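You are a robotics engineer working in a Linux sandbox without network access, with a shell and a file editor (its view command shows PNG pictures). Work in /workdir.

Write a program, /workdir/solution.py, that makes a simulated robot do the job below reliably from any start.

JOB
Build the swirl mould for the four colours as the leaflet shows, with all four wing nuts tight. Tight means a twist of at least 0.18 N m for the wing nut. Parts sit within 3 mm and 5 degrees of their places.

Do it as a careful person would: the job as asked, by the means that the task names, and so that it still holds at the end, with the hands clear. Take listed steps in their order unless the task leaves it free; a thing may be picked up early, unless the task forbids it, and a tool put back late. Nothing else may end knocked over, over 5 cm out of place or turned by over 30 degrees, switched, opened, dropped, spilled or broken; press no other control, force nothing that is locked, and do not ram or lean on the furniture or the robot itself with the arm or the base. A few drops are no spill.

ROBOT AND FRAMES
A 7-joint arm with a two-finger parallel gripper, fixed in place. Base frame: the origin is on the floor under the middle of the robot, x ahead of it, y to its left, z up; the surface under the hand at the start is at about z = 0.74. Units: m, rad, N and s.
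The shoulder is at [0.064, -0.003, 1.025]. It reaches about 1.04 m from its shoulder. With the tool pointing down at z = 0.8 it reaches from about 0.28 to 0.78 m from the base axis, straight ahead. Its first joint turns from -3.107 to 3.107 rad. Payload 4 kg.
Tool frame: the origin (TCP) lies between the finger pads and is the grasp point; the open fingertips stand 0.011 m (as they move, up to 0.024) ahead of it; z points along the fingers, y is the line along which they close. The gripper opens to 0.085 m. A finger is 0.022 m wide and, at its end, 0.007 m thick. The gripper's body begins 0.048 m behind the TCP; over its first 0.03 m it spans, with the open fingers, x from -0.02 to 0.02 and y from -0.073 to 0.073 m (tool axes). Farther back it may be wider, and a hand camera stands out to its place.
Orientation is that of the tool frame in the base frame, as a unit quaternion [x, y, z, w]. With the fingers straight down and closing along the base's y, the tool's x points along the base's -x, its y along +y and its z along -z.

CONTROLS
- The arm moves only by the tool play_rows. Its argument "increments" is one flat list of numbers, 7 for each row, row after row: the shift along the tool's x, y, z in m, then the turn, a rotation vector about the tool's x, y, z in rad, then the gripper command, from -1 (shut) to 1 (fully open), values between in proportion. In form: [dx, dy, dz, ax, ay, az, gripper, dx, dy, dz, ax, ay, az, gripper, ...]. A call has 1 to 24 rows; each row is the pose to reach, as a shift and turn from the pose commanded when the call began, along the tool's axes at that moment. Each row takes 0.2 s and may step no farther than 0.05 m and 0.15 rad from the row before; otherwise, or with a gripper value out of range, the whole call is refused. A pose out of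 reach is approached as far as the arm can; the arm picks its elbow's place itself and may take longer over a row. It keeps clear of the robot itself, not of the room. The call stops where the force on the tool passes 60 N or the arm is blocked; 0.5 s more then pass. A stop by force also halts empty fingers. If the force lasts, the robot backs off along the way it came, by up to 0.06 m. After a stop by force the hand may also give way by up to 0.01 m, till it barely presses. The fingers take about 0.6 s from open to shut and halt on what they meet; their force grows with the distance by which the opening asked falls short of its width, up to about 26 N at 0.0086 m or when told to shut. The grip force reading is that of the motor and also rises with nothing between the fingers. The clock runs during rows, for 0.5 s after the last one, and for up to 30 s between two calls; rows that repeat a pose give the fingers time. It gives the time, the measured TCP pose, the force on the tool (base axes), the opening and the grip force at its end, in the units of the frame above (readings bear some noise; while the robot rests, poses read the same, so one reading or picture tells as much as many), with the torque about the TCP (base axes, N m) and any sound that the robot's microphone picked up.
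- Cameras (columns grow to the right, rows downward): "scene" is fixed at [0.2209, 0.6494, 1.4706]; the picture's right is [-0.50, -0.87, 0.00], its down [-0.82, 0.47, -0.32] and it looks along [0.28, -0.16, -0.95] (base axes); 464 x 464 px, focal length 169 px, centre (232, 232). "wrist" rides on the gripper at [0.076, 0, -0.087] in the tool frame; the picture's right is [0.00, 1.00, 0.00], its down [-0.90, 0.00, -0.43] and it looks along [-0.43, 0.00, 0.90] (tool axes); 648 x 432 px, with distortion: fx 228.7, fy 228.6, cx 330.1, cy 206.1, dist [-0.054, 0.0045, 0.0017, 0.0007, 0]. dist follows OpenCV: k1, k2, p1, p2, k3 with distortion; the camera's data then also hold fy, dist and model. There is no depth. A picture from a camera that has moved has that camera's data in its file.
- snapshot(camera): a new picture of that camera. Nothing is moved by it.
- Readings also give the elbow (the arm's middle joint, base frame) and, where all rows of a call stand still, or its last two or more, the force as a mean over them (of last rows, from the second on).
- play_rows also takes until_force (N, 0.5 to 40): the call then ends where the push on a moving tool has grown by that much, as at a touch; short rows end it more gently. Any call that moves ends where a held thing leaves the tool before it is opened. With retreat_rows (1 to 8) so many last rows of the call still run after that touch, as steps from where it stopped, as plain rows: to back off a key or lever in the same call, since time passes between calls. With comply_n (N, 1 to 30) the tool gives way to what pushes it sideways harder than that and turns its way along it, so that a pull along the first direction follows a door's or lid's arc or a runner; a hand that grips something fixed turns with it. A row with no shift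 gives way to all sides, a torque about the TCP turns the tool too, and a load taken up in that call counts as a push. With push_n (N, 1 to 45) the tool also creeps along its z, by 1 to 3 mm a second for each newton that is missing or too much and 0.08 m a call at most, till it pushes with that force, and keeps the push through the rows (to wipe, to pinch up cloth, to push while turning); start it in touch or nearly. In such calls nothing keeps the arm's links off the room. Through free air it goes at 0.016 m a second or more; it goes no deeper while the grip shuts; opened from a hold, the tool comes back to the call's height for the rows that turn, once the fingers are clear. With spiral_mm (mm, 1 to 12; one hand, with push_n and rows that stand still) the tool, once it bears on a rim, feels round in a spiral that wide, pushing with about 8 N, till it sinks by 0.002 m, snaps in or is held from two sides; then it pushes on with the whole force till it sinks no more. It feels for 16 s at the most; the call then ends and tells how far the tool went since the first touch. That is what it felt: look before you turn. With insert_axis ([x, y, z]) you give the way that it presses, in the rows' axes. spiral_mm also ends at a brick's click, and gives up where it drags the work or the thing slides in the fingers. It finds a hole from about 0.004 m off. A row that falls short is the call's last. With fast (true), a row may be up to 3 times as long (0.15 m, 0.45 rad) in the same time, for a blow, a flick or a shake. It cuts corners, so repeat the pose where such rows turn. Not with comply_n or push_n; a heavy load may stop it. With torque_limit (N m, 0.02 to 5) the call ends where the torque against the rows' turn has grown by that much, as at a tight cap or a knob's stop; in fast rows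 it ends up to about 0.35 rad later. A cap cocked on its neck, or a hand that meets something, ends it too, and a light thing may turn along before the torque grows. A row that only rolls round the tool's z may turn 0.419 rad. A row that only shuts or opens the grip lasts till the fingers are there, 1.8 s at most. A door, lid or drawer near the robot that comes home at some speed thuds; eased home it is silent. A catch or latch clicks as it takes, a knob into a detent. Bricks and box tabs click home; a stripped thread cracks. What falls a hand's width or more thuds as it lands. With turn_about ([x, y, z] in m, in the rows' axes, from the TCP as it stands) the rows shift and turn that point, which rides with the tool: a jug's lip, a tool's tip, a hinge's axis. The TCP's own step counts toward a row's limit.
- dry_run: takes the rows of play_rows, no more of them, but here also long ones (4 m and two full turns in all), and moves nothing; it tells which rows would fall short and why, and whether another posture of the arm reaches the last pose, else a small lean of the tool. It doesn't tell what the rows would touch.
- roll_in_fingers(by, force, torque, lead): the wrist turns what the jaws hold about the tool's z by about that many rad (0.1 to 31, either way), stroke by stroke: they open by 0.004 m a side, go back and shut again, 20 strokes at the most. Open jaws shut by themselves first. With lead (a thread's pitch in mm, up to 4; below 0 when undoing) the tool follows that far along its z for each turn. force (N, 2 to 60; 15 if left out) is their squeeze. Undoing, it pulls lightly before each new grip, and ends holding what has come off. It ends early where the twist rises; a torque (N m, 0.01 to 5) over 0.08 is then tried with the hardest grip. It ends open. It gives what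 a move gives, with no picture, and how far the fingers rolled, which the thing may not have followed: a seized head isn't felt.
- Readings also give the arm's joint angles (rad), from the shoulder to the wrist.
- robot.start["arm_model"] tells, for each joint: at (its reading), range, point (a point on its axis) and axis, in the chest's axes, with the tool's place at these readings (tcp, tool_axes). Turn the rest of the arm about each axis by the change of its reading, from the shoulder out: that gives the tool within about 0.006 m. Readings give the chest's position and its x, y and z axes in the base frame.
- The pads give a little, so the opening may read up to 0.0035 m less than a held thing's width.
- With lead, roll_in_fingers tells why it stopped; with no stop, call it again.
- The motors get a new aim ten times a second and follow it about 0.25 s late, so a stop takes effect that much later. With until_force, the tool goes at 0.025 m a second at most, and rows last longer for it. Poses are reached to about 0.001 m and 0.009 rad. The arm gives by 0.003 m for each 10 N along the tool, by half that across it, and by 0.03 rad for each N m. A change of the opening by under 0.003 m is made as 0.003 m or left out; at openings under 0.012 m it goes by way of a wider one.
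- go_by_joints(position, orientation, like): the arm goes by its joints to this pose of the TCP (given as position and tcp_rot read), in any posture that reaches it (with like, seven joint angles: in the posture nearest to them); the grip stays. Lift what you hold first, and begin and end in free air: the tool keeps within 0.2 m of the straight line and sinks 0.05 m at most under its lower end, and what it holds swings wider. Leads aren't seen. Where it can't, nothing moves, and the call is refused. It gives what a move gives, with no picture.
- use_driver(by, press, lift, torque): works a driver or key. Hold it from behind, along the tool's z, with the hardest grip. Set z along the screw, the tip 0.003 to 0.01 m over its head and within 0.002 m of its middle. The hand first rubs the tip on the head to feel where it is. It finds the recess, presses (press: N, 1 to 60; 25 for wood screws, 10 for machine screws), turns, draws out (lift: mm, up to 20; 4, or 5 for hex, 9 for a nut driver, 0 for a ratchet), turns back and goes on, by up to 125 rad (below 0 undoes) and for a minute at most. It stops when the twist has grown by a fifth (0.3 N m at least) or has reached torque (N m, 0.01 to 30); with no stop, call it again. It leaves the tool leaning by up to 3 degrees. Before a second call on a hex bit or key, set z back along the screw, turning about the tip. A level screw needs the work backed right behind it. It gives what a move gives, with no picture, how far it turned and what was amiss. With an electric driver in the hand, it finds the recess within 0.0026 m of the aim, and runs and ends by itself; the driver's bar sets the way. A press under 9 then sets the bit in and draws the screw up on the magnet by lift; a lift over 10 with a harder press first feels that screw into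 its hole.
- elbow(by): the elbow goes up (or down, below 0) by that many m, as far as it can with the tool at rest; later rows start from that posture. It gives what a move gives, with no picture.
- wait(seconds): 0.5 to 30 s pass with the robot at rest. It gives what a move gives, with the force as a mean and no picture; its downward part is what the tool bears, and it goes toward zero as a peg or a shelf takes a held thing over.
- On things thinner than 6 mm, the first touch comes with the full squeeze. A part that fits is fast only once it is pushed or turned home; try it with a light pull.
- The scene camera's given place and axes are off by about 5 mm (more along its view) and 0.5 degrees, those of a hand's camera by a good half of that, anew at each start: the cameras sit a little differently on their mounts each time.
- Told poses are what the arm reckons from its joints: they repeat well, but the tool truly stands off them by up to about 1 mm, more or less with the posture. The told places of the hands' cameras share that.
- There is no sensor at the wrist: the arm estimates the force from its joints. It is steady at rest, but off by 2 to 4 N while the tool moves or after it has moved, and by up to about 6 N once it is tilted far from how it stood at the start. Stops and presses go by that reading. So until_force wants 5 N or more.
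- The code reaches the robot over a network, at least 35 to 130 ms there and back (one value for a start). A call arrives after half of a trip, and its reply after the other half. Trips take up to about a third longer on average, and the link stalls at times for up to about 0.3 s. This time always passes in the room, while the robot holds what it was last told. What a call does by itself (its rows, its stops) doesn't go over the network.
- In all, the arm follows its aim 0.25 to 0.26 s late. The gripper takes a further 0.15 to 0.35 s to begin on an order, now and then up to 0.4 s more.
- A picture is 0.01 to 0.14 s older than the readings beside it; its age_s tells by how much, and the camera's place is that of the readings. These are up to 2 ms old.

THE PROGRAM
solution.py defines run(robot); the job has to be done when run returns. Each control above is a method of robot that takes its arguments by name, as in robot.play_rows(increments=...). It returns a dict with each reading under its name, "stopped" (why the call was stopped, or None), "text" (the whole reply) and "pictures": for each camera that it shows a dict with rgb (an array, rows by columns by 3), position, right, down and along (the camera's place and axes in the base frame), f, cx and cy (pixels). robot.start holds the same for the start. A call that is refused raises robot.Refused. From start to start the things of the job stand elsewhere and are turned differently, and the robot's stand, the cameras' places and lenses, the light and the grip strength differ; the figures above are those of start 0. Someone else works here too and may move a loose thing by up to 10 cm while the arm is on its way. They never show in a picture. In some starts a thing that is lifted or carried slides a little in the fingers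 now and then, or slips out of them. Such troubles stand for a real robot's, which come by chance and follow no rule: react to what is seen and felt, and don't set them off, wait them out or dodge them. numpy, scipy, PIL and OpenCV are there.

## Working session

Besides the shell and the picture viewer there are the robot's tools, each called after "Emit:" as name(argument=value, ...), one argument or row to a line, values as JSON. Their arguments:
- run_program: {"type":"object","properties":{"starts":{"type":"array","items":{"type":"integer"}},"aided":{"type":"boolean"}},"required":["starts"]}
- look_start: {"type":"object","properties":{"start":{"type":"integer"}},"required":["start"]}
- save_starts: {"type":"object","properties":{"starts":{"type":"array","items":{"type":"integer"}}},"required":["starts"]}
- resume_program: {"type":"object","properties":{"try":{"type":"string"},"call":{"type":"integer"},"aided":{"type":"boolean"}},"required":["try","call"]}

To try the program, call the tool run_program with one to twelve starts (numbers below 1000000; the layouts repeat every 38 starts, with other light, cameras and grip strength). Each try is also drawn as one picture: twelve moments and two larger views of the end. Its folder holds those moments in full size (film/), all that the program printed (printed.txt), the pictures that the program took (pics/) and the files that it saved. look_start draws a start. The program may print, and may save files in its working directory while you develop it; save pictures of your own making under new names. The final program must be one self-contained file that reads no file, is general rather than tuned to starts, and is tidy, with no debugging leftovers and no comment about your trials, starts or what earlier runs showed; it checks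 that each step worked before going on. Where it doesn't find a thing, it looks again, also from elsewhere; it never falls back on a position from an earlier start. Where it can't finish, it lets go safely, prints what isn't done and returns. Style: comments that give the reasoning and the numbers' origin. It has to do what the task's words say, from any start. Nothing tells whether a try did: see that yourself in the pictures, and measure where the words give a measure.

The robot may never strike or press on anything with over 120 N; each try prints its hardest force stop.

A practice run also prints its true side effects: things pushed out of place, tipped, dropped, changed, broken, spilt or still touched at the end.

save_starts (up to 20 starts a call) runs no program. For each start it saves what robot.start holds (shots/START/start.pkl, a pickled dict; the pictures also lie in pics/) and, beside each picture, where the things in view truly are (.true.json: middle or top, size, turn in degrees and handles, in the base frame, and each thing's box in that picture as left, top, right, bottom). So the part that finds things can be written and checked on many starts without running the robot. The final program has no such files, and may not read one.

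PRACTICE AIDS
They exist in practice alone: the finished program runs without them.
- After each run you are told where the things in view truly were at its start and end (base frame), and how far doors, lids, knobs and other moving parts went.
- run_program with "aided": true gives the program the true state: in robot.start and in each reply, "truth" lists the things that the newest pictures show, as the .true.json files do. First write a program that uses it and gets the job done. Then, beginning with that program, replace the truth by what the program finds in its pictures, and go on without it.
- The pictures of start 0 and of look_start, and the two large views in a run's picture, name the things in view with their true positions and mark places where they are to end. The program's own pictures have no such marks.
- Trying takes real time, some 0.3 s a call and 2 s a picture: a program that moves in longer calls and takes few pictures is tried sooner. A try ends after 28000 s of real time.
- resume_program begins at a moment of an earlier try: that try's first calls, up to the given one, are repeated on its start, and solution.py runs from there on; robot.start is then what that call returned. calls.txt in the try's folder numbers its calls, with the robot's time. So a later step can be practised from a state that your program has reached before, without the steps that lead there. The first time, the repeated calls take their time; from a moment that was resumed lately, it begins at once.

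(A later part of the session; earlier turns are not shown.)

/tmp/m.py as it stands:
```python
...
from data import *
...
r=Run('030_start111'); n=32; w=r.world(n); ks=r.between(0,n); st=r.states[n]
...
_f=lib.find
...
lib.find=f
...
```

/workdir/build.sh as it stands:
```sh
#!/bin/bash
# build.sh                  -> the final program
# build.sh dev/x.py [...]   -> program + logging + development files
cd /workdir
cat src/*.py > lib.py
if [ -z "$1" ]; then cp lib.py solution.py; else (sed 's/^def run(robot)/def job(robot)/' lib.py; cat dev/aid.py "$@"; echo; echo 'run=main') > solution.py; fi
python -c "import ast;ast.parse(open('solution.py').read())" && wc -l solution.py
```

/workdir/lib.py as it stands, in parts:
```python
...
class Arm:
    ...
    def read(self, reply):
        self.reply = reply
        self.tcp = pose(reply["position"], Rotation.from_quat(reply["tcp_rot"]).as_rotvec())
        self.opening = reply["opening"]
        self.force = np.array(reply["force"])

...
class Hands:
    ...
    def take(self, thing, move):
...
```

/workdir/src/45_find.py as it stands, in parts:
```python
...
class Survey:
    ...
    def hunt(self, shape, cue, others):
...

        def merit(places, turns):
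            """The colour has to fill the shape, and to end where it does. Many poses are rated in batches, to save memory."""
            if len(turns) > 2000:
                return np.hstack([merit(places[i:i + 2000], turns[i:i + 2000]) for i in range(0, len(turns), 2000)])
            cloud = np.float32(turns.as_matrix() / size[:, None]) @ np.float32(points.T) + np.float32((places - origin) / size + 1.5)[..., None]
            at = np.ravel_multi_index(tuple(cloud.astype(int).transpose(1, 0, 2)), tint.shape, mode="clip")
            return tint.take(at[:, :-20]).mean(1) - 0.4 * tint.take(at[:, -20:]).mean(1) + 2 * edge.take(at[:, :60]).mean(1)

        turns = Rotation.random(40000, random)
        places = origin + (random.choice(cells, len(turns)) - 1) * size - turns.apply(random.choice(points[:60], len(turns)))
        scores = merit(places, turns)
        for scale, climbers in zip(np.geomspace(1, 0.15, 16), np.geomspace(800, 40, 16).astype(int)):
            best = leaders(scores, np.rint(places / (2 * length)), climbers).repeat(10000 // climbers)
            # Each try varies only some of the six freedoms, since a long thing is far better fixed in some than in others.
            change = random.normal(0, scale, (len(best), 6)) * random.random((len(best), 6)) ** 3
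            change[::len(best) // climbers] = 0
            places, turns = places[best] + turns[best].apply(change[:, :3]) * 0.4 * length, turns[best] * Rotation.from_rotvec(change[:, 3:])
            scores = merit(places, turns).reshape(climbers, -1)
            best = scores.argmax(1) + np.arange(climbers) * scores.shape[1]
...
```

```bash
cd /workdir; cat src/70_hands.py
```

```text
# ---------------------------------------------------------------------------
# Handling: look, take, carry, slide home, screw down.
# ---------------------------------------------------------------------------

TOUCH = 7  # N; the force reading is off by up to 4 N on the move
CREEP = 8 * MM  # rows this short end gently at a touch
HUB, PAST_WINGS = 14.6 * MM, 46 * MM  # openings: on a nut's barrel, and clear of its wings at any turn
TWIST = 0.45  # N m; 0.18 is asked for, and the reading's noise is about 0.07
# The pads don't square up what they hold by edges 3 mm wide. In degrees: as taken, and after a push.
WOBBLE = {DIVIDER: (0.8, 2.5), NUT: (5, 5)}
# Where a part catches, it is tried again so much aside, in steps of 0.9 mm. All parts have about 1 mm of play.
NUDGES = [(0, 0), (0, 0), (0, 1), (0, -1), (1, 0), (-1, 0), (0, 2), (0, -2), (1, 1), (-1, -1), (1, -1), (-1, 1), (0, 3), (0, -3)]
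LOOKOUT = 1.05  # the fingers pass over the leaflet's top, 0.27 m above the table
ROLL_STEP = 0.2  # faster rolls make the arm swing its elbow


class Hands:
    def __init__(self, robot):
        self.robot = robot
        self.arm = Arm(robot)
        self.mount = inv(self.arm.tcp) @ camera_place(robot.start["pictures"]["wrist"])
        self.world = None
        self.held = self.grasp = None
        self.grip = self.taken = None  # the held thing's pose in the tool frame: as last seen, and as taken
        self.retries = 0  # troubles with the part that is now held
        self.release = WIDEST  # the opening that there is room for where the hand last went in
        self.among_things = False  # whether the fingers may be round something
        self.doubt = None  # a shape and a seat, while it isn't known whether the part went in

    def look(self):
        data = self.robot.snapshot(camera="wrist")["pictures"]["wrist"]
        if self.held:
            self.held.pose = self.arm.tcp @ self.grip
        return Picture(data, self.arm.tcp, self.arm.opening, self.mount)

    def load(self, opening):
        """Boxes of the hand and of what it holds, in the tool frame."""
        return np.vstack([placed(self.held.shape.boxes, self.grip), hand(self.grasp.width)]) if self.held else hand(opening)

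    def follow(self, rows, jaws=None):
        """A move through free air, which has to arrive."""
        def short():
            return not within(self.arm.tcp, rows[-1], 4 * MM, 2 * DEG)

        stopped = self.arm.play(rows, jaws)
        # After a long way the arm may still lag. And a stop by force may have shifted its command, which shows only now.
        for _ in range(2):
            if not stopped and short():
                stopped = self.arm.play(rows_along([self.arm.aim, rows[-1]]) + rows[-1:])
                self.arm.sync()
        if stopped or short():
            self.arm.aim = self.arm.aim if stopped else self.arm.tcp
            raise Trouble(f"the arm did not get where it should ({stopped or 'it fell short'})")
        self.arm.sync()

    def go(self, target, jaws=None, step=ROW_SHIFT):
        self.follow(rows_along([self.arm.aim, target], step), jaws)

    def raise_elbow(self):
        """Rolling swings the elbow out, but plans have it straight up."""
        if abs(self.arm.reply["joint angles"][2]) > 0.35:
            self.arm.call(self.robot.elbow, by=0.2)

    def right_shoulder(self):
        """The same shape of the arm can be had with the first and third joints turned half round, close to their stops.

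        With the upper arm upright, as it is when the hand is drawn in, the two turn back and the tool stays put.
        """
        self.raise_elbow()
        if abs(self.arm.reply["joint angles"][2]) > np.pi / 2:
            azimuth, _, _, roll = to_polar(self.arm.tcp)[:4]
            T = from_polar(azimuth, 0.34, LOOKOUT, np.clip(roll, -2, 2))
            self.arm.go(T)
            self.raise_elbow()
            self.arm.call(self.robot.go_by_joints, position=T[:3, 3].tolist(), like=solve(T).tolist(),
                          orientation=Rotation.from_matrix(T[:3, :3]).as_quat().tolist())

    def travel(self, goal, jaws=None):
        self.raise_elbow()
        rows = route(self.arm.aim, goal, self.load(max(self.arm.jaws, jaws or 0)), self.world.obstacles(self.held))
        if not rows:
            raise Trouble("there is no clear way")
        self.follow(rows, jaws)
        self.raise_elbow()

    def locate(self, thing, picture):
        """One picture tells little of depth, so the thing keeps its height and tilt if it can."""
        for play in (spread(2, 0.2, 0.2, 2), spread(2, 1, 0.5, 2)):
            found = fit(thing.shape, thing.pose, [picture], self.world.boxes(thing), play, search=8)
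            if found.support > SEEN:
                thing.pose = found.pose
                return
        raise Trouble(f"the {thing.shape.name} is not where it was")

    def holding(self):
        """The pads give a little, and a part that sits askew spreads them."""
        return -2.2 * MM < self.arm.opening - self.grasp.width < 3.5 * MM

    def locate_held(self, picture):
        """A held part sits as it was taken, unless the picture agrees better with its having slid or swung."""
        shape, others, tool = self.held.shape, self.world.boxes(self.held), picture.tool
        # It can move only in the plane of the pads, and its weight draws it down.
        frame = tool @ shift(z=fingertip(picture.opening) - 8 * MM) @ turn_y(np.arctan2(-tool[2, 0], -tool[2, 2]))
        little, much = np.array(WOBBLE.get(shape, (0.4, 0.4))) * DEG

        def attempt(side, down, wobble, turn, search, swing=0):
            start = frame @ turn_y(swing * DEG) @ inv(frame) @ tool @ self.taken
            play = [side * MM, 0.3 * MM, down * MM, wobble, wobble + turn * DEG, wobble]
            return fit(shape, start, [picture], others, play, frame, search)

        found, slid = attempt(0.6, 0.6, little, 0, 4), attempt(1.2, 4, much, 1.6, 14)
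        if slid.support < SEEN:
            swung = max((attempt(2, 4, much, 3, 14, swing) for swing in range(-90, 91, 6)),
                        key=lambda one: one.support * (one.count > 30))
            slid = swung if swung.support > SEEN + 0.1 else slid
        if slid.support > found.support + 0.06:
            found, self.taken = slid, inv(tool) @ slid.pose
        if found.support < GLIMPSED or not self.holding():
            raise Trouble(f"the {shape.name} has moved in the fingers")
        self.held.pose, self.grip = found.pose, inv(tool) @ found.pose

    def locate_mould(self, pictures, parts=()):
        """Fits the mould as a whole, which may have been nudged, then each of these parts within its play."""
        world = self.world
        built = world.built()
        whole, others = joined(built, world.base.pose), world.boxes(*built)
        T = pose((*world.base.pose[:2, 3], TABLE), heading(world.base.pose[:3, 0]) * UP)
        found = fit(whole, T, pictures, others, spread(2, 0.4, 0.05, 1))
        nudged = fit(whole, T, pictures, others, spread(7, 0.4, 0.05, 3), search=24)
        found = nudged if nudged.support > found.support + 0.03 else found
        if found.support < GLIMPSED:
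            raise Trouble("the mould is not where it was")
        world.move_mould(found.pose)
        for thing in parts:
            found = fit_seated(world, thing, pictures)
            if found.support > SEEN and found.count > 15:
                thing.pose = found.pose

    def look_closely(self, thing):
        """Three pictures of a part, with the hand rolled between them, from as low and near as there is room for."""
        def sees_top(T):
            x, y, z = carry(inv(T @ self.mount), top)
            return abs(x) < 1.2 * z and abs(y) < 0.8 * z  # a little within the camera's field

        top = np.r_[middle(thing.shape, thing.pose)[:2], corners(thing.boxes)[:, 2].max()]
        (azimuth, radius), obstacles = to_polar(pose(top))[:2], self.world.obstacles()
        rolls = np.linspace(1, -1, 7) * np.copysign(80 * DEG, to_polar(self.arm.tcp)[3])
        for above, back in sorted(itertools.product(np.arange(0.06, 0.24, 0.02), np.arange(0, 0.32, 0.02)), key=sum):
            place = min(azimuth, LEFTMOST), radius - np.copysign(back, radius - 0.45), min(top[2], OVERHEAD) + above
            poses = [from_polar(*place, roll) for roll in rolls]
            if (sees_top(poses[0]) or sees_top(poses[-1])) and all(
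                    joints(T) is not None and clearance(placed(hand(WIDEST), T), obstacles) > 0.025 for T in poses):
                self.travel(poses[0], WIDEST)
                pictures = [self.look()]
                for half in (poses[:4], poses[3:]):
                    self.follow(rows_along(half))
                    pictures.append(self.look())
                return pictures
        raise Trouble("there is no room for a closer look")

    def confirm(self, thing):
        """Sees to it that a part is in its seat, and a tight nut down on its bar.

        Steel on steel hardly shows from some sides, so if one picture isn't enough, more are taken.
        """
        for look in (lambda: [self.look()], lambda: self.look_closely(thing)):
            pictures = look()
            self.locate_mould(pictures, self.world.built(WALL, PIN, END))
            found = fit_seated(self.world, thing, pictures)
            raised = lowest(thing.shape, found.pose) - (self.world.base.pose @ thing.seat)[2, 3]
            if found.support > SEEN and (raised < 2.5 * MM or not thing.tight):
                thing.pose = found.pose
                return
        raise self.unseat(thing, "does not show in its seat")

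    def unseat(self, thing, why):
        """The part no longer counts as built in, till its seat has been looked into. Returns the trouble to raise."""
        self.world.things.remove(thing)
        self.doubt = thing.shape, thing.seat
        return Trouble(f"the {thing.shape.name} {why}")

    def reach_in(self, tool, what):
        self.among_things = True
        self.go(tool @ shift(z=-0.035))
        if self.arm.go(tool, step=CREEP, until_force=TOUCH) and gap(self.arm.tcp, tool)[0] > 2.5 * MM:
            raise Trouble(f"the fingers met something on their way to the {what.name}")

    def take(self, thing, move):
        thing.pose, self.grasp, self.release = move.take.part, move.grasp, move.take.opening
        self.travel(thing.pose @ move.grasp.pose @ shift(z=-STAND_OFF), self.release)
        self.locate(thing, self.look())
        tool = thing.pose @ move.grasp.pose
        self.reach_in(tool, thing.shape)
        above = self.world.headroom(placed(hand(move.grasp.width), tool), thing)
        if above < 2.5 * MM:
            # The hand's height is uncertain by much of so low a hold, so the nearly shut fingers feel for the ground.
            self.arm.set_jaws(move.grasp.width + 7 * MM)
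            advance = fingertip(move.grasp.width) - fingertip(self.arm.opening)
            self.arm.go(moved(tool, -(above + advance + 4 * MM) * UP), step=CREEP / 2, until_force=TOUCH)
            self.arm.go(moved(self.arm.tcp, advance * -tool[2, 2] * UP))
        self.arm.set_jaws(0)
        if not self.holding():
            raise Trouble(f"the fingers missed the {thing.shape.name}")
        # The pads square the part up; along them it stays where the arm found it.
        off = inv(self.arm.tcp) @ tool
        self.held, self.retries = thing, 0
        self.grip = self.taken = pose(off[:3, 3] * (1, 0, 1), rotvec(off) * (0, 1, 0)) @ inv(move.grasp.pose)

    def lift(self, height):
        self.go(moved(self.arm.aim, height * UP), step=0.015)

    def leave_brink(self):
        """A part that slips out near the table's edge may fall to the floor, so it comes inwards before it goes up."""
        world, load, start = self.world, self.load(0), self.arm.aim

        def free(T):
            return (joints(T) is not None and clearance(placed(load, T), world.obstacles(self.held)) > 0.025
                    and clearance(placed(self.held.shape.boxes, T @ self.grip), world.keep_out[-1:], 0.1) > 1.5 * CROWDED)

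        lengths = np.arange(0.02, BRINK - world.from_edge(middle(self.held.shape, start @ self.grip)), 0.01)
        path = list(itertools.takewhile(free, (moved(start, length * world.table[:3, 0]) for length in lengths)))
        if path:
            self.go(path[-1], step=0.015)

    def let_go(self, opening):
        if self.held:
            self.held.pose, self.held = self.arm.tcp @ self.grip, None
        self.release = opening
        self.arm.set_jaws(opening)
        if abs(self.arm.tcp[2, 1]) > 0.7:  # one finger is under the part, and would tip it if it left along its own length
            self.go(moved(self.arm.aim, -0.017 * unit(self.arm.tcp[:3, 2] * (1, 1, 0))), step=CREEP / 2)
        self.go(self.arm.aim @ shift(z=-STAND_OFF), step=0.02)
        self.among_things = False

    def sink(self, height, pushes=1):
        """Lowers the held part's origin to a height, pushing on past so many touches. Returns how far it stays above."""
        for _ in range(pushes):
            above = (self.arm.tcp @ self.grip)[2, 3] - height
            self.arm.go(moved(self.arm.aim, -(above + 1.5 * MM) * UP), step=CREEP, until_force=TOUCH)
            if not self.holding():
                raise Trouble(f"the {self.held.shape.name} slipped out of the fingers")
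            above = (self.arm.tcp @ self.grip)[2, 3] - height
            if above < 2 * MM:
                break
        return above

    def set_down(self, leave):
        thing = self.held
        self.travel(moved(leave.part, PULL_OUT * UP) @ inv(self.grip))
        self.locate_held(self.look())
        self.go(moved(leave.part, 0.01 * UP) @ inv(self.grip))
        if self.sink(leave.part[2, 3]) > 4 * MM:
            raise Trouble(f"something lies where the {thing.shape.name} was to be set down")
        self.let_go(leave.opening)
        thing.pose = tipped(thing.shape, thing.pose, lowest(thing.shape, leave.part))

    def shove(self, thing, start, end):
        """Slides a part along with the shut fingers."""
        self.travel(moved(start, SHOVE_RISE * UP), 0)
        self.release = 0
        if self.arm.go(start, step=CREEP, until_force=TOUCH) and gap(self.arm.tcp, start)[0] > 4 * MM:
            raise Trouble(f"the fingers met something on their way to the {thing.shape.name}")
        self.arm.go(moved(self.arm.aim, end[:3, 3] - start[:3, 3]), step=CREEP, until_force=TOUCH)
        way = (self.arm.tcp - start)[:3, 3] * (1, 1, 0)
        thing.pose = moved(thing.pose, way - SHOVE_RUN_UP * unit(way))
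        self.go(moved(self.arm.aim, -3 * MM * unit(way)))
        self.lift(SHOVE_RISE)

    def line_up(self, find_entry, nudge):
        """Brings the held part over where it has to enter. Both show in the same picture, so the camera's errors cancel."""
        for _ in range(4):
            picture = self.look()
            self.locate_held(picture)
            entry = moved(find_entry(picture), nudge)
            target = moved(entry, HOVER * UP)
            far, angle = gap(self.held.pose, target)
            if angle > 0.5 * DEG:
                self.go(target @ inv(self.grip))
                continue
            # The arm aims in steps of half a degree. What is left of the turn is evened out about the part's foot.
            foot = carry(inv(target), (*target[:2, 3], lowest(self.held.shape, target)))
            offset = carry(target, foot) - carry(self.held.pose, foot)
            if np.hypot(*offset[:2]) > 0.5 * MM or offset[2] < -3 * MM:
                self.go(moved(self.arm.aim, self.arm.tcp[:3, 3] + offset - self.arm.aim[:3, 3]))
            if far < 3 * MM:
                break
        return entry

    def slide_in(self, home, depth, find_entry):
        """Lines the held part up and lowers it by this depth past its entry. Where it catches, it tries a little aside."""
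        self.travel(moved(home, (depth + HOVER + 0.015) * UP) @ inv(self.grip))
        for x, y in NUDGES:
            entry = self.line_up(find_entry, carry(turn_z(heading(home[:3, 0])), (x, y, 0)) * 0.9 * MM)
            if self.goes_in(entry, 7 * MM, 1) and self.goes_in(entry, depth, 3):
                return
            self.lift(entry[2, 3] + HOVER - self.held.pose[2, 3])
        raise Trouble(f"the {self.held.shape.name} does not go in")

    def build_in(self, seat, leave):
        def find_entry(picture):
            self.locate_mould([picture], world.built(GUIDES[shape][0]) if shape in GUIDES else [])
            return moved(lined_up(world, shape, seat), ENTRY[shape] * UP) @ same

        world, thing, shape = self.world, self.held, self.held.shape
        short = THREAD * (shape is NUT)
        same = inv(world.base.pose @ seat) @ moved(leave.part, -short * UP)
        self.doubt = shape, seat
        self.slide_in(leave.part, ENTRY[shape] - short, find_entry)
        thing.seat, self.doubt = seat, None
        self.let_go(leave.opening)
        self.confirm(thing)

    def stand_in_holders(self, leave):
        def find_entry(picture):
            found = fit(CHEEKS, board.pose, [picture], self.world.boxes(board), spread(2, 0.4, 0.05, 0.7), search=6)
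            if found.support < GLIMPSED:
                raise Trouble("the holders are not where they were")
            board.pose = found.pose
            return moved(board.pose @ slot, depth * UP)

        board, depth = self.world.all_of(DIVIDER_BOARD)[0], (SLOT_TOP - BOARD_TOP) * MM
        slot = inv(board.pose) @ leave.part
        self.slide_in(leave.part, depth, find_entry)
        self.let_go(leave.opening)

    def goes_in(self, entry, depth, pushes):
        """Lowers the held part so far past its entry, and looks whether all its corners came along.

        A long part that catches at one end tilts the hand, or itself, with no force to speak of.
        """
        self.sink(entry[2, 3] - depth, pushes)
        self.locate_held(self.look())
        sunk = (corners(placed(self.held.shape.boxes, entry)) - corners(self.held.boxes))[:, 2].min()
        return sunk > max(depth / 2, depth - 6 * MM)

    def roll_to(self, T, roll, deeper=0.0, **options):
        """Rolls the tool, which stands at T but for its roll. Returns why it stopped early, or None."""
        start = to_polar(self.arm.aim)[3]
        shares = spaced(0, 1, ROLL_STEP / max(abs(roll - start), ROLL_STEP))[1:]
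        azimuth, radius, height = to_polar(T)[:3]
        return self.arm.play([from_polar(azimuth, radius, height - share * deeper, start + share * (roll - start))
                              for share in shares], **options)

    def screw_down(self, nut):
        """Turns a nut in half turns, till it has twice in a row resisted with the twist asked.

        The jaws shut on the barrel, so that the wings lie between the pads and can't slip past them.
        Clockwise is towards a smaller roll.
        """
        self.release = PAST_WINGS
        centre = self.world.base.pose @ nut.seat
        azimuth, radius = to_polar(centre)[:2]
        self.travel(from_polar(azimuth, radius, centre[2, 3] + 0.09, self.stroke_start(heading(nut.pose[:3, 0]) - azimuth)), PAST_WINGS)
        self.locate_mould([self.look()], [nut])
        azimuth, radius = to_polar(nut.pose)[:2]
        tool = from_polar(azimuth, radius, centre[2, 3] + 3.5 * MM + fingertip(HUB), self.stroke_start(heading(nut.pose[:3, 0]) - azimuth))
        self.roll_to(self.arm.aim, to_polar(tool)[3])
        self.reach_in(tool, NUT)
        turned, resisted = 0.0, 0
        while resisted < 2:
            self.arm.set_jaws(0)
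            if abs(self.arm.opening - HUB) > 3 * MM or turned > 9 * 2 * np.pi:
                raise self.unseat(nut, "does not turn down")
            start = to_polar(self.arm.tcp)[3]
            stopped = self.roll_to(tool, -np.pi / 2, 0.8 * MM, torque_limit=TWIST)
            if stopped and "torque" not in stopped:
                raise Trouble(f"turning the nut ended early ({stopped})")
            end = to_polar(self.arm.tcp)[3]
            turned += start - end
            # The wings lag by up to 30 degrees before they meet the pads, and the arm gives about as much again.
            resisted = 0 if not stopped else resisted + 1 if start - end < 90 * DEG else 1
            self.arm.aim = self.arm.tcp if stopped else self.arm.aim
            self.arm.set_jaws(PAST_WINGS)
            if resisted < 2:
                self.roll_to(tool, self.stroke_start(end + (25 * DEG if stopped else 0)))
        self.let_go(PAST_WINGS)
        nut.tight = True
        self.confirm(nut)

    @staticmethod
    def stroke_start(roll):
        """The roll, or the one half a turn on, that leaves at least 70 degrees to turn."""
        return (roll + 20 * DEG) % np.pi - 20 * DEG
```

```bash
cd /workdir; cat src/80_builder.py src/90_run.py; cat dev/aid.py dev/full.py; cat lg.sh ov.sh
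```

```text
# ---------------------------------------------------------------------------
# The job: look round, then one step after the other, each planned from what was last seen.
# ---------------------------------------------------------------------------


class Builder(Hands):
    def __init__(self, robot):
        super().__init__(robot)
        self.rounds = 0
        self.setbacks = 0  # since a part was last built in
        self.random = np.random.default_rng(0)
        self.wood = None
        self.overview = []  # pictures that show where the table ends

    def find_table(self):
        """First sight of the table. The hand starts rolled close to its stop, so it turns the short way."""
        azimuth, radius, height = to_polar(self.arm.tcp)[:3]
        self.go(from_polar(azimuth, radius, max(height, LOOKOUT), np.sign(self.arm.reply["joint angles"][6]) * np.pi / 2))
        scene = self.robot.snapshot(camera="scene")["pictures"]["scene"]
        self.overview += [Picture(scene, self.arm.tcp, self.arm.opening, inv(self.arm.tcp) @ camera_place(scene)), self.look()]
        self.world = World(find_table(self.overview, [wood_colour([picture]) for picture in self.overview]))

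    def sweep(self, radius, height, roll):
        """Pictures along an arc over the table, drawn in where the room's walls are near. Each round has other places."""
        obstacles = self.world.obstacles()
        turns = np.linspace(-52, 52, 6) + (-7, 0, 7)[self.rounds % 3]
        azimuths = np.minimum(heading(self.world.table[:3, 0]) + turns * DEG, LEFTMOST)
        pictures = []
        for azimuth in azimuths[::1 if to_polar(self.arm.tcp)[0] < azimuths.mean() else -1]:
            options = (from_polar(azimuth, drawn_in, height, roll) for drawn_in in np.arange(radius, 0.33, -0.03))
            for T in options:
                if joints(T) is not None and clearance(placed(hand(WIDEST), T), obstacles, 0.06) > 0.05:
                    self.travel(T, WIDEST)
                    pictures.append(self.look())
                    break
        return pictures

    def look_round(self):
        """Two sweeps, with the camera on either side of the hand, and from them all that is on the table.

        If something is missing, or a look round hasn't helped, two more sweeps look behind things.
        """
        self.right_shoulder()
        if not self.world:
            self.find_table()
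        world, first = self.world, not self.world.things
        height = LOOKOUT if first else LOOKOUT - 0.07
        roll = np.copysign(np.pi / 2, to_polar(self.arm.tcp)[3])
        self.rounds += 1
        pictures = []
        for radius, roll in ((0.42, roll), (0.62, -roll)):
            pictures += self.sweep(radius, height, roll)
            if not pictures:
                raise Trouble("there is no room to look round")
            if first:
                self.wood = wood_colour(pictures)
                world.table = find_table(self.overview + pictures,
                                         [wood_colour([picture]) for picture in self.overview] + [self.wood] * len(pictures))
        if first:
            find_mould(table_survey(world, pictures, self.wood), world)
            self.mount = calibrate(pictures, self.mount, at_height(world.base.pose, TABLE))
            for picture in pictures:
                picture.set_mount(self.mount)
        take_stock(world, pictures, self.wood)
        if self.setbacks > 2 or any(len(world.all_of(shape)) < kind.count for shape, kind in KINDS.items()):
            pictures += self.sweep(0.64, LOOKOUT, 0)
            self.rounds += 1
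            pictures += self.sweep(0.52, LOOKOUT - 0.05, -roll)
            take_stock(world, pictures, self.wood)

    def holds_on(self, thing, choice):
        """What failed once might fail again, so setbacks bring some chance into the holds' costs."""
        return [Hold(grasp, take._replace(cost=take.cost + self.random.uniform(0, min(0.3 * self.setbacks, 2))))
                for grasp, take in holds_for(thing.shape, thing.pose, self.world.obstacles(thing), choice)]

    def spots_for(self, thing):
        """Free spots, the best first; after setbacks, others first."""
        spots = free_spots(self.world, thing)
        return list(np.roll(spots, -(self.setbacks // 2), axis=0))

    def look_into_seat(self, shape, seat):
        """A part that was lost over its seat may have dropped in."""
        world, self.doubt = self.world, None
        thing = Thing(shape, world.base.pose @ seat, seat)
        pictures = self.look_closely(thing)
        twins = [other for other in world.loose(shape) if clearance(other.boxes, thing.boxes) < 0]
        world.things = [other for other in world.things if other not in twins]
        self.locate_mould(pictures)
        found = fit_seated(world, thing, pictures)
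        thing.pose = found.pose
        world.things += [thing] if found.support > SEEN + 0.1 else twins

    def carry_on(self, thing, holds, seats, urgent=False):
        """Brings a part into the first of these seats that it can, or else to a free spot. Tells if it found a way."""
        moves = ((best_fitting(self.world, thing, holds, seat), seat) for seat in seats)
        move, seat = next((option for option in moves if option[0]), (None, None))
        move = move or best_set_down(self.world, thing, holds, self.spots_for(thing), urgent)
        if not move:
            return False
        if not self.held:
            self.take(thing, move)
            self.lift(PULL_OUT)
            self.leave_brink()
        if seat is not None:
            self.build_in(seat, move.leave)
        elif thing.shape is DIVIDER and move.leave.part[2, 2] > 0.9:
            self.stand_in_holders(move.leave)
        else:
            self.set_down(move.leave)
        self.setbacks += bool(seats) and seat is None
        return True

    def handle(self, thing, seats, urgent=False):
        """Has a close look at a loose part and moves it on, by a usual hold if one will do. Tells if it found a way."""
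        find_again(self.world, thing, self.look_closely(thing), self.wood)
        return any(self.carry_on(thing, self.holds_on(thing, choice(thing.shape)), seats, urgent)
                   for choice in (GRASPS.get, odd_grasps))

    def next_part(self, shape):
        """Moves one part of this kind on, after whatever has fallen on the mould or on that part."""
        world = self.world
        pairs, seats = pairing(world, shape), open_seats(world, shape)
        if self.setbacks > 2:
            pairs = [pairs[i] for i in self.random.permutation(len(pairs))]
        fallen = lying_on_mould(world) + [other for thing, _ in pairs for other in lying_on(world, thing)]
        queue = {thing: seats if thing.shape is shape else [] for thing in fallen}
        queue.update({thing: [seat] + seats for thing, seat in pairs if thing not in fallen})
        if any(self.handle(thing, its_seats, thing in fallen) for thing, its_seats in queue.items()):
            return
        if not any(self.make_room(thing) for thing in queue):
            raise Trouble(f"no {shape.name} is found that can be taken")
        self.setbacks += 1

    def make_room(self, thing):
        """Takes away a part that keeps the hand from this one, or else shoves this one clear. Tells if it found a way."""
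        if any(self.handle(other, []) for other in blocking(self.world, thing)):
            return True
        path = best_shove(self.world, thing, self.random)
        if path:
            self.shove(thing, *path)
        return bool(path)

    def see_to_held(self, seats):
        """A part that is still in the hand after a trouble gets one more try. Then it is set down, to be taken anew."""
        self.retries += 1
        if self.retries <= 2:
            self.locate_held(self.look())
            self.grasp = self.grasp._replace(pose=inv(self.grip))
            if self.carry_on(self.held, [Hold(self.grasp, Stop(0, None, None))], seats if self.retries == 1 else []):
                return
        name = self.held.shape.name
        self.put_down()
        raise Trouble(f"the {name} had to be put down")

    def haul(self, path):
        """Slides the mould along a path by its first wall."""
        world = self.world
        wall = world.built(WALL)[0]
        obstacles = world.obstacles(wall, world.base)
        moves = []
        for grasp, take in holds_for(WALL, wall.pose, obstacles, GRASPS[WALL] + HAUL_GRASPS):
            leave = best_stop((path[-1] @ inv(path[0]) @ take.part)[None], grasp, 0.01, obstacles)
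            moves += [Move(grasp.cost + take.cost + leave.cost, grasp, take, leave)] if leave else []
        if not moves:
            raise Trouble("the mould can't be held to slide it")
        move = min(moves, key=lambda move: move.cost)
        self.take(wall, move)
        self.held = None
        tool = inv(path[0]) @ self.arm.aim
        self.arm.play([T @ tool for T in path], until_force=25)
        world.move_mould(self.arm.tcp @ inv(tool))
        self.let_go(move.leave.opening)
        self.locate_mould([self.look()], [wall])

    def step(self):
        """Does the next thing that is to be done. Tells if there was one."""
        world, shape = self.world, due(self.world)
        if self.held:
            self.see_to_held(open_seats(world, shape) if self.held.shape is shape else [])
            return True
        if self.doubt:
            self.look_into_seat(*self.doubt)
            return True
        for nut in world.built(NUT):
            if not nut.tight:
                self.screw_down(nut)
                return True
        if shape is None:
            return False
        # The small parts may lie where the mould has to pass, or where its walls would keep the hand from them.
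        path = haul_path(world, world.loose(COMB, NUT))
        world.keep_out = site(path)
        for thing in world.loose(COMB, BAR, NUT) if shape in (WALL, PIN) else []:
            thing.cleared = thing.cleared or not crowded(world, thing)
            if not thing.cleared and holds_for(thing.shape, thing.pose, world.obstacles(thing)):
                thing.cleared = True
                if self.handle(thing, []):
                    return True
        if len(path) > 1 and len(world.built()) > 1:
            self.haul(haul_path(world, []))
        else:
            self.next_part(shape)
        return True

    def back_off(self):
        """From wherever a step ended, out into free air."""
        arm = self.arm
        if self.held and not self.holding():
            arm.set_jaws(0)
            if arm.opening < 1.5 * MM:  # half of the thinnest part
                self.held, self.among_things = None, arm.tcp[2, 3] < OVERHEAD
        if not self.held and self.among_things:
            arm.set_jaws(self.release)
            arm.go(arm.aim @ shift(z=-STAND_OFF), step=0.02)
            self.among_things = False
        rows = climb(arm.aim, TABLE + 0.22, 0.6)
        if gap(rows[0], rows[-1])[0] > MM:
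            arm.play(rows_along(rows, 0.02))

    def progress(self):
        return sum(1 + thing.tight for thing in self.world.built()) if self.world else 0

    def finish(self):
        """Puts down what is still held, clears the hand, and tells what isn't done."""
        try:
            self.back_off()
            if self.held:
                self.put_down()
                self.back_off()
        except Trouble as trouble:
            print(f"The hand may not be clear: {trouble}.")
        left = [f"{count} {shape.name}(s) to put in" for shape in SEATS
                if (count := len(open_seats(self.world, shape) if self.world else SEATS[shape]))]
        left += ["a nut to tighten" for nut in (self.world.built(NUT) if self.world else []) if not nut.tight]
        print("Not done: " + ", ".join(left) + "." if left else "The mould is built and its four nuts are tight.")

    def put_down(self):
        """The last resort for a held part, however it sits in the fingers: down on a free spot, by feel."""
        height = OVERHEAD + np.linalg.norm(corners(placed(self.held.shape.boxes, self.grip)), axis=1).max()
        self.follow(rows_along(climb(self.arm.aim, height, 0.6)))
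        for turn, spot in itertools.product((to_polar(self.arm.aim)[3:], [0]), self.spots_for(self.held)):
            top, bottom = (from_polar(*to_polar(pose(spot))[:2], z, *turn) for z in (height, TABLE))
            if all(joints(T) is not None for T in (top, bottom)):
                self.travel(top)
                self.arm.go(bottom, step=CREEP, until_force=TOUCH)
                self.let_go(self.release)
                return
        raise Trouble(f"there is no room for the {self.held.shape.name}")


# Troubles come by chance, and most are over after one more look. So many in a row with no part built in are not.
MOST_SETBACKS = 16


def run(robot):
    builder = Builder(robot)
    record, lost = 0, True
    while builder.setbacks < MOST_SETBACKS:
        try:
            if lost:
                builder.back_off()
            if lost and not builder.held:  # a part that is carried round might fall anywhere
                builder.look_round()
                lost = False
            if not builder.step():
                break
        except Trouble as trouble:
            print(f"Setback: {trouble}.")
            builder.setbacks, lost = builder.setbacks + 1, True
        if builder.progress() > record:
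            record, builder.setbacks = builder.progress(), 0
    builder.finish()

import pickle, time, sys, traceback
LOG=open('log.txt','w')
def log(*a):
    print(*a,file=LOG,flush=True)
KIND={'mould base':BASE,'brass pin':PIN,'long mould wall':WALL,'slotted mould end':END,'divider':DIVIDER,'spacer comb':COMB,'clamp bar':BAR,'wing nut':NUT,'divider board':DIVIDER_BOARD,'mould wall board':WALL_BOARD,'swirl mould leaflet':LEAFLET}
def fmt(T): return f"{np.round(T[:3,3]/MM,1).tolist()} {np.round(rotvec(T)/DEG,1).tolist()}"
TRUTH={}
class Spy:
    def __init__(s,robot):
        s.r=robot; s.start=robot.start; s.Refused=robot.Refused; s.n=0; s.truth=[]; s.t=0
    def __getattr__(s,name):
        f=getattr(s.r,name)
        def g(**k):
            o=f(**k); s.n+=1
            if name=='snapshot':
                tr=o.get('truth',[]); s.truth=tr['things'] if isinstance(tr,dict) else tr
                log(f'#{s.n} snapshot')
            elif name=='dry_run': log(f'#{s.n} dry',o['text'])
            else:
                s.t=o['time_s']
                kk={a:b for a,b in k.items() if a!='increments'}
                log(f"#{s.n} {name} {len(k.get('increments',[]))//7} {kk or ''} t={o['time_s']} p={o['position']} F={o['force']} M={o['ft_torque']} op={o['opening']} ff={o['finger_force']} j3={o['joint angles'][2]} {(o['stopped'] or '')[:90]}",{a:b for a,b in o.items() if a not in('stopped','text','time_s','position','tcp_rot','force','ft_torque','opening','finger_force','joint angles','elbow','chest position','chest axes','pictures','truth') and not a.startswith(('joints allow','stopped in','mean force'))} or '')
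            return o
        return g
_fit=fit; FITS=open('fits.pkl','wb'); NPIC=[0]; QUIET=[0]
_look=Hands.look
def look(self):
    p=_look(self); NPIC[0]+=1; p.k=NPIC[0]
    pickle.dump(('pic',p.k,p.tool,p.opening,self.mount,self.robot.n,self.robot.truth),FITS); FITS.flush()
    return p
Hands.look=look
def fit(shape,T,pictures,others,spread,axes=None,search=6,**k):
    f=_fit(shape,T,pictures,others,spread,axes,search,**k)
    if len(pictures)<4 and not QUIET[0] and hasattr(pictures[0],'k'):
        log(f'   fit {shape.name} p{pictures[0].k} n={f.count} s={f.support:.2f} d={fmt(inv(T)@f.pose)}')
        pickle.dump(('fit',[p.k for p in pictures],shape.name if shape.name!='mould' else (shape.edges.astype(np.float32),shape.radii.astype(np.float32),shape.cores),T,others.astype(np.float32),spread,axes,search,f.pose,f.support),FITS); FITS.flush()
    return f
_find=find
def find(*a,**k):
    QUIET[0]+=1
    try: return _find(*a,**k)
    finally: QUIET[0]-=1
def freeze(w):
    return dict(table=w.table,clutter=w.clutter,keep_out=w.keep_out,things=[(t.shape.name,t.pose,None if t.seat is None else (-1 if t.shape is BASE else [s is t.seat for s in SEATS[t.shape]].index(True)),t.tight,t.cleared) for t in w.things])
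def thaw(d):
    w=World(d['table']); w.clutter=d.get('clutter',NO_BOXES); w.keep_out=d['keep_out']; S={s.name:s for s in KIND.values()}
    for n,T,k,tight,cl in d['things']:
        t=Thing(S[n],T); t.seat=None if k is None else np.eye(4) if k<0 else SEATS[S[n]][k]; t.tight=tight; t.cleared=cl; w.things.append(t)
    return w
def save_state(h,tag):
    if not h.world: return
    d=dict(world=freeze(h.world),mount=h.mount,aim=h.arm.aim,tcp=h.arm.tcp,jaws=h.arm.jaws,n=h.robot.n,wood=h.wood,rounds=h.rounds,release=h.release,grip=h.grip,taken=h.taken,grasp=h.grasp and tuple(h.grasp),held=h.world.things.index(h.held) if h.held in h.world.things else None,k=NPIC[0])
    pickle.dump(('state',h.robot.n,tag,d),FITS); FITS.flush()
def load_state(h,run,n):
    f=open(f'/workdir/runs/{run}/fits.pkl','rb')
    while 1:
        r=pickle.load(f)
        if r[0]=='state' and r[1]==n: break
    d=r[3]; h.world=thaw(d['world']); h.arm.aim=d['aim']; h.arm.jaws=d['jaws']; h.robot.n=n
    for k in ('mount','wood','rounds','release','grip','taken'): setattr(h,k,d[k])
    h.grasp=d['grasp'] and Grasp(*d['grasp']); h.held=None if d['held'] is None else h.world.things[d['held']]
def wrap_method(name,before=None,after=None,quiet=0):
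    f=getattr(Builder,name)
    def g(self,*a,**k):
        if before: before(self,*a)
        QUIET[0]+=quiet
        try: o=f(self,*a,**k)
        finally: QUIET[0]-=quiet
        if after: after(self,o,*a)
        return o
    setattr(Builder,name,g)
def lean(T): return round(np.degrees(np.arccos(np.clip(-T[2,2],-1,1))))
def verror(h,t):
    c=[x for x in h.robot.truth if KIND.get(x['name']) is t.shape]
    if not c: return ''
    m=middle(t.shape,t.pose); x=min(c,key=lambda x:np.linalg.norm(m-x['centre']))
    return f"err={np.round((m-x['centre'])/MM,1).tolist()} tilt {x['tilt']}/{np.degrees(np.arccos(np.clip(t.pose[2,2],-1,1))):.0f} yaw {x['yaw']}/{heading(t.pose[:3,0])/DEG:.1f}"
wrap_method('step',lambda h:(save_state(h,'step'),log(f'=== STEP call {h.robot.n} t={h.robot.t} built {len(h.world.built())}')))
wrap_method('look_round',lambda h:(save_state(h,'round'),log(f'=== ROUND call {h.robot.n}')),lambda h,o:log('=== STOCK',' '.join(f'{s.name}:{len(h.world.all_of(s))}' for s in KIND.values() if len(h.world.all_of(s))!=(KINDS[s].count if s in KINDS else 1)) or 'complete'))
wrap_method('back_off',lambda h:(save_state(h,'back'),log(f'=== BACK call {h.robot.n}')))
wrap_method('holds_on',None,lambda h,o,t,c:log('=== holds',t.shape.name,len(o),verror(h,t) or fmt(t.pose)))
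wrap_method('shove',lambda h,t,a,b:log('=== shove',t.shape.name,fmt(a),np.round((b-a)[:3,3]/MM)))
wrap_method('take',lambda h,t,m:log('=== take',t.shape.name,'lean',lean(m.take.part@m.grasp.pose),lean(m.leave.part@m.grasp.pose),'w',m.grasp.width,'open',round(m.take.opening,4),round(m.leave.opening,4),'cost',round(m.cost,2)))
wrap_method('set_down',lambda h,l:log('=== set_down',fmt(l.part)))
wrap_method('stand_in_holders',lambda h,l:log('=== holders',fmt(l.part)))
wrap_method('haul',lambda h,p:log('=== haul',np.round(gap(p[0],p[-1]),3)))
_fs=fit_seated
def fit_seated(w,t,p):
    QUIET[0]+=t.shape is NUT
    f=_fs(w,t,p); QUIET[0]-=t.shape is NUT
    if t.shape is NUT: log(f'=== nut s={f.support:.2f} n={f.count}',fmt(inv(w.base.pose@t.seat)@f.pose))
    return f
wrap_method('look_into_seat',None,lambda h,o,s,seat:log('=== into seat',s.name,len(h.world.built(s))))
_Trouble=Trouble.__init__
def _ti(s,*a): _Trouble(s,*a); log('=== TROUBLE',*a)
Trouble.__init__=_ti

MOST_SETBACKS=5
_bo=Builder.back_off
def _limit(h):
    if h.robot.t>LIMIT: h.setbacks=99
    _bo(h)
LIMIT=2000; Builder.back_off=_limit
def main(robot):
    try: job(Spy(robot))
    except Exception: log(traceback.format_exc()); print(traceback.format_exc()[-600:])

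#!/bin/bash
# lg.sh run from to
sed -n "$2,$3p" runs/$1/log.txt | sed 's/play_rows/pr/; s/ j3=[-0-9.]*//; s/M=\[[^]]*\] //; s/{.mean force.*//; s/.until_force.: /uf/; s/the force on the tool changed by about/dF/; s/, /,/g' | grep -v snapshot | cut -c1-${4:-130}
#!/bin/bash
grep -n '^===' runs/$1/log.txt | grep -v -E 'STEP|BACK|ROUND' | sed 's/=== //; s/0000000000[0-9]*//; s/the arm did not get where it should//; s/; the commanded.*//; s/, /,/g' | cut -c1-${2:-105}
```

```bash
cd /workdir; python - <<'E'
p='src/45_find.py'; s=open(p).read()
old=s[s.index('        def merit(places, turns):'):s.index('        turns = Rotation.random(40000, random)')]
new='''        def merit(places, turns):
            """The colour has to fill the shape, and to end where it does."""
            cloud = np.float32(turns.as_matrix() / size[:, None]) @ np.float32(points.T) + np.float32((places - origin) / size + 1.5)[..., None]
            at = np.ravel_multi_index(tuple(cloud.astype(int).transpose(1, 0, 2)), tint.shape, mode="clip")
            return tint.take(at[:, :-20]).mean(1) - 0.4 * tint.take(at[:, -20:]).mean(1) + 2 * edge.take(at[:, :60]).mean(1)

        def merits(places, turns):
            """Many poses are rated in batches, to save memory."""
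            return np.hstack([merit(places[i:i + 2000], turns[i:i + 2000]) for i in range(0, len(turns), 2000)])

'''
s=s.replace(old,new).replace('scores = merit(places, turns)','scores = merits(places, turns)')
open(p,'w').write(s)
E
grep -n "merit" src/45_find.py | head -20; echo 'LIMIT=3300; MOST_SETBACKS=9' > /tmp/p.py; ./build.sh dev/full.py /tmp/p.py; cat /tmp/m.py | head -30; df -h /workdir | tail -1; du -sh runs
```

```text
189:        def merit(places, turns):
195:        def merits(places, turns):
197:            return np.hstack([merit(places[i:i + 2000], turns[i:i + 2000]) for i in range(0, len(turns), 2000)])
201:        scores = merits(places, turns)
208:            scores = merits(places, turns).reshape(climbers, -1)
286:Sighting = namedtuple("Sighting", "merit pose")
292:    """A fit near T and its merit. A few edges match anywhere, and nothing lies inside the table or another thing."""
323:        return max((seen for seen in sightings if new(seen.pose)), key=lambda seen: seen.merit, default=Sighting(0, None))
326:        return [seen.pose, *turned_over(shape, seen.pose)] if seen.merit else []
338:                if best.merit < CLEAR and (cue, len(found)) not in hunted:  # it may have fallen, and lie in any way
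342:        found += [best.pose] if best.merit > CONVINCING else []
2541 solution.py
import sys,resource,time; sys.path.insert(0,'/workdir/dev')
from data import *
rss('import')
r=Run('030_start111'); n=32; w=r.world(n); ks=r.between(0,n); st=r.states[n]
pics=[r.pic(k) for k in ks[1:]]; del r; rss(f'pics {len(pics)}')
find_table(pics,[st['wood']]*len(pics)); rss('table')
_f=lib.find
def f(s,sh,*a):
    o=_f(s,sh,*a); rss(sh.name); return o
lib.find=f
take_stock(w,pics,st['wood']); rss('stock')
w.things=[t for t in w.things if t.shape is not NUT]
lib.KINDS[NUT]=lib.KINDS[NUT]._replace(count=5)
take_stock(w,pics+pics,st['wood']); rss('stock2')
/dev/vda        252G  6.7G   75G   9% /
4.9G	runs
```

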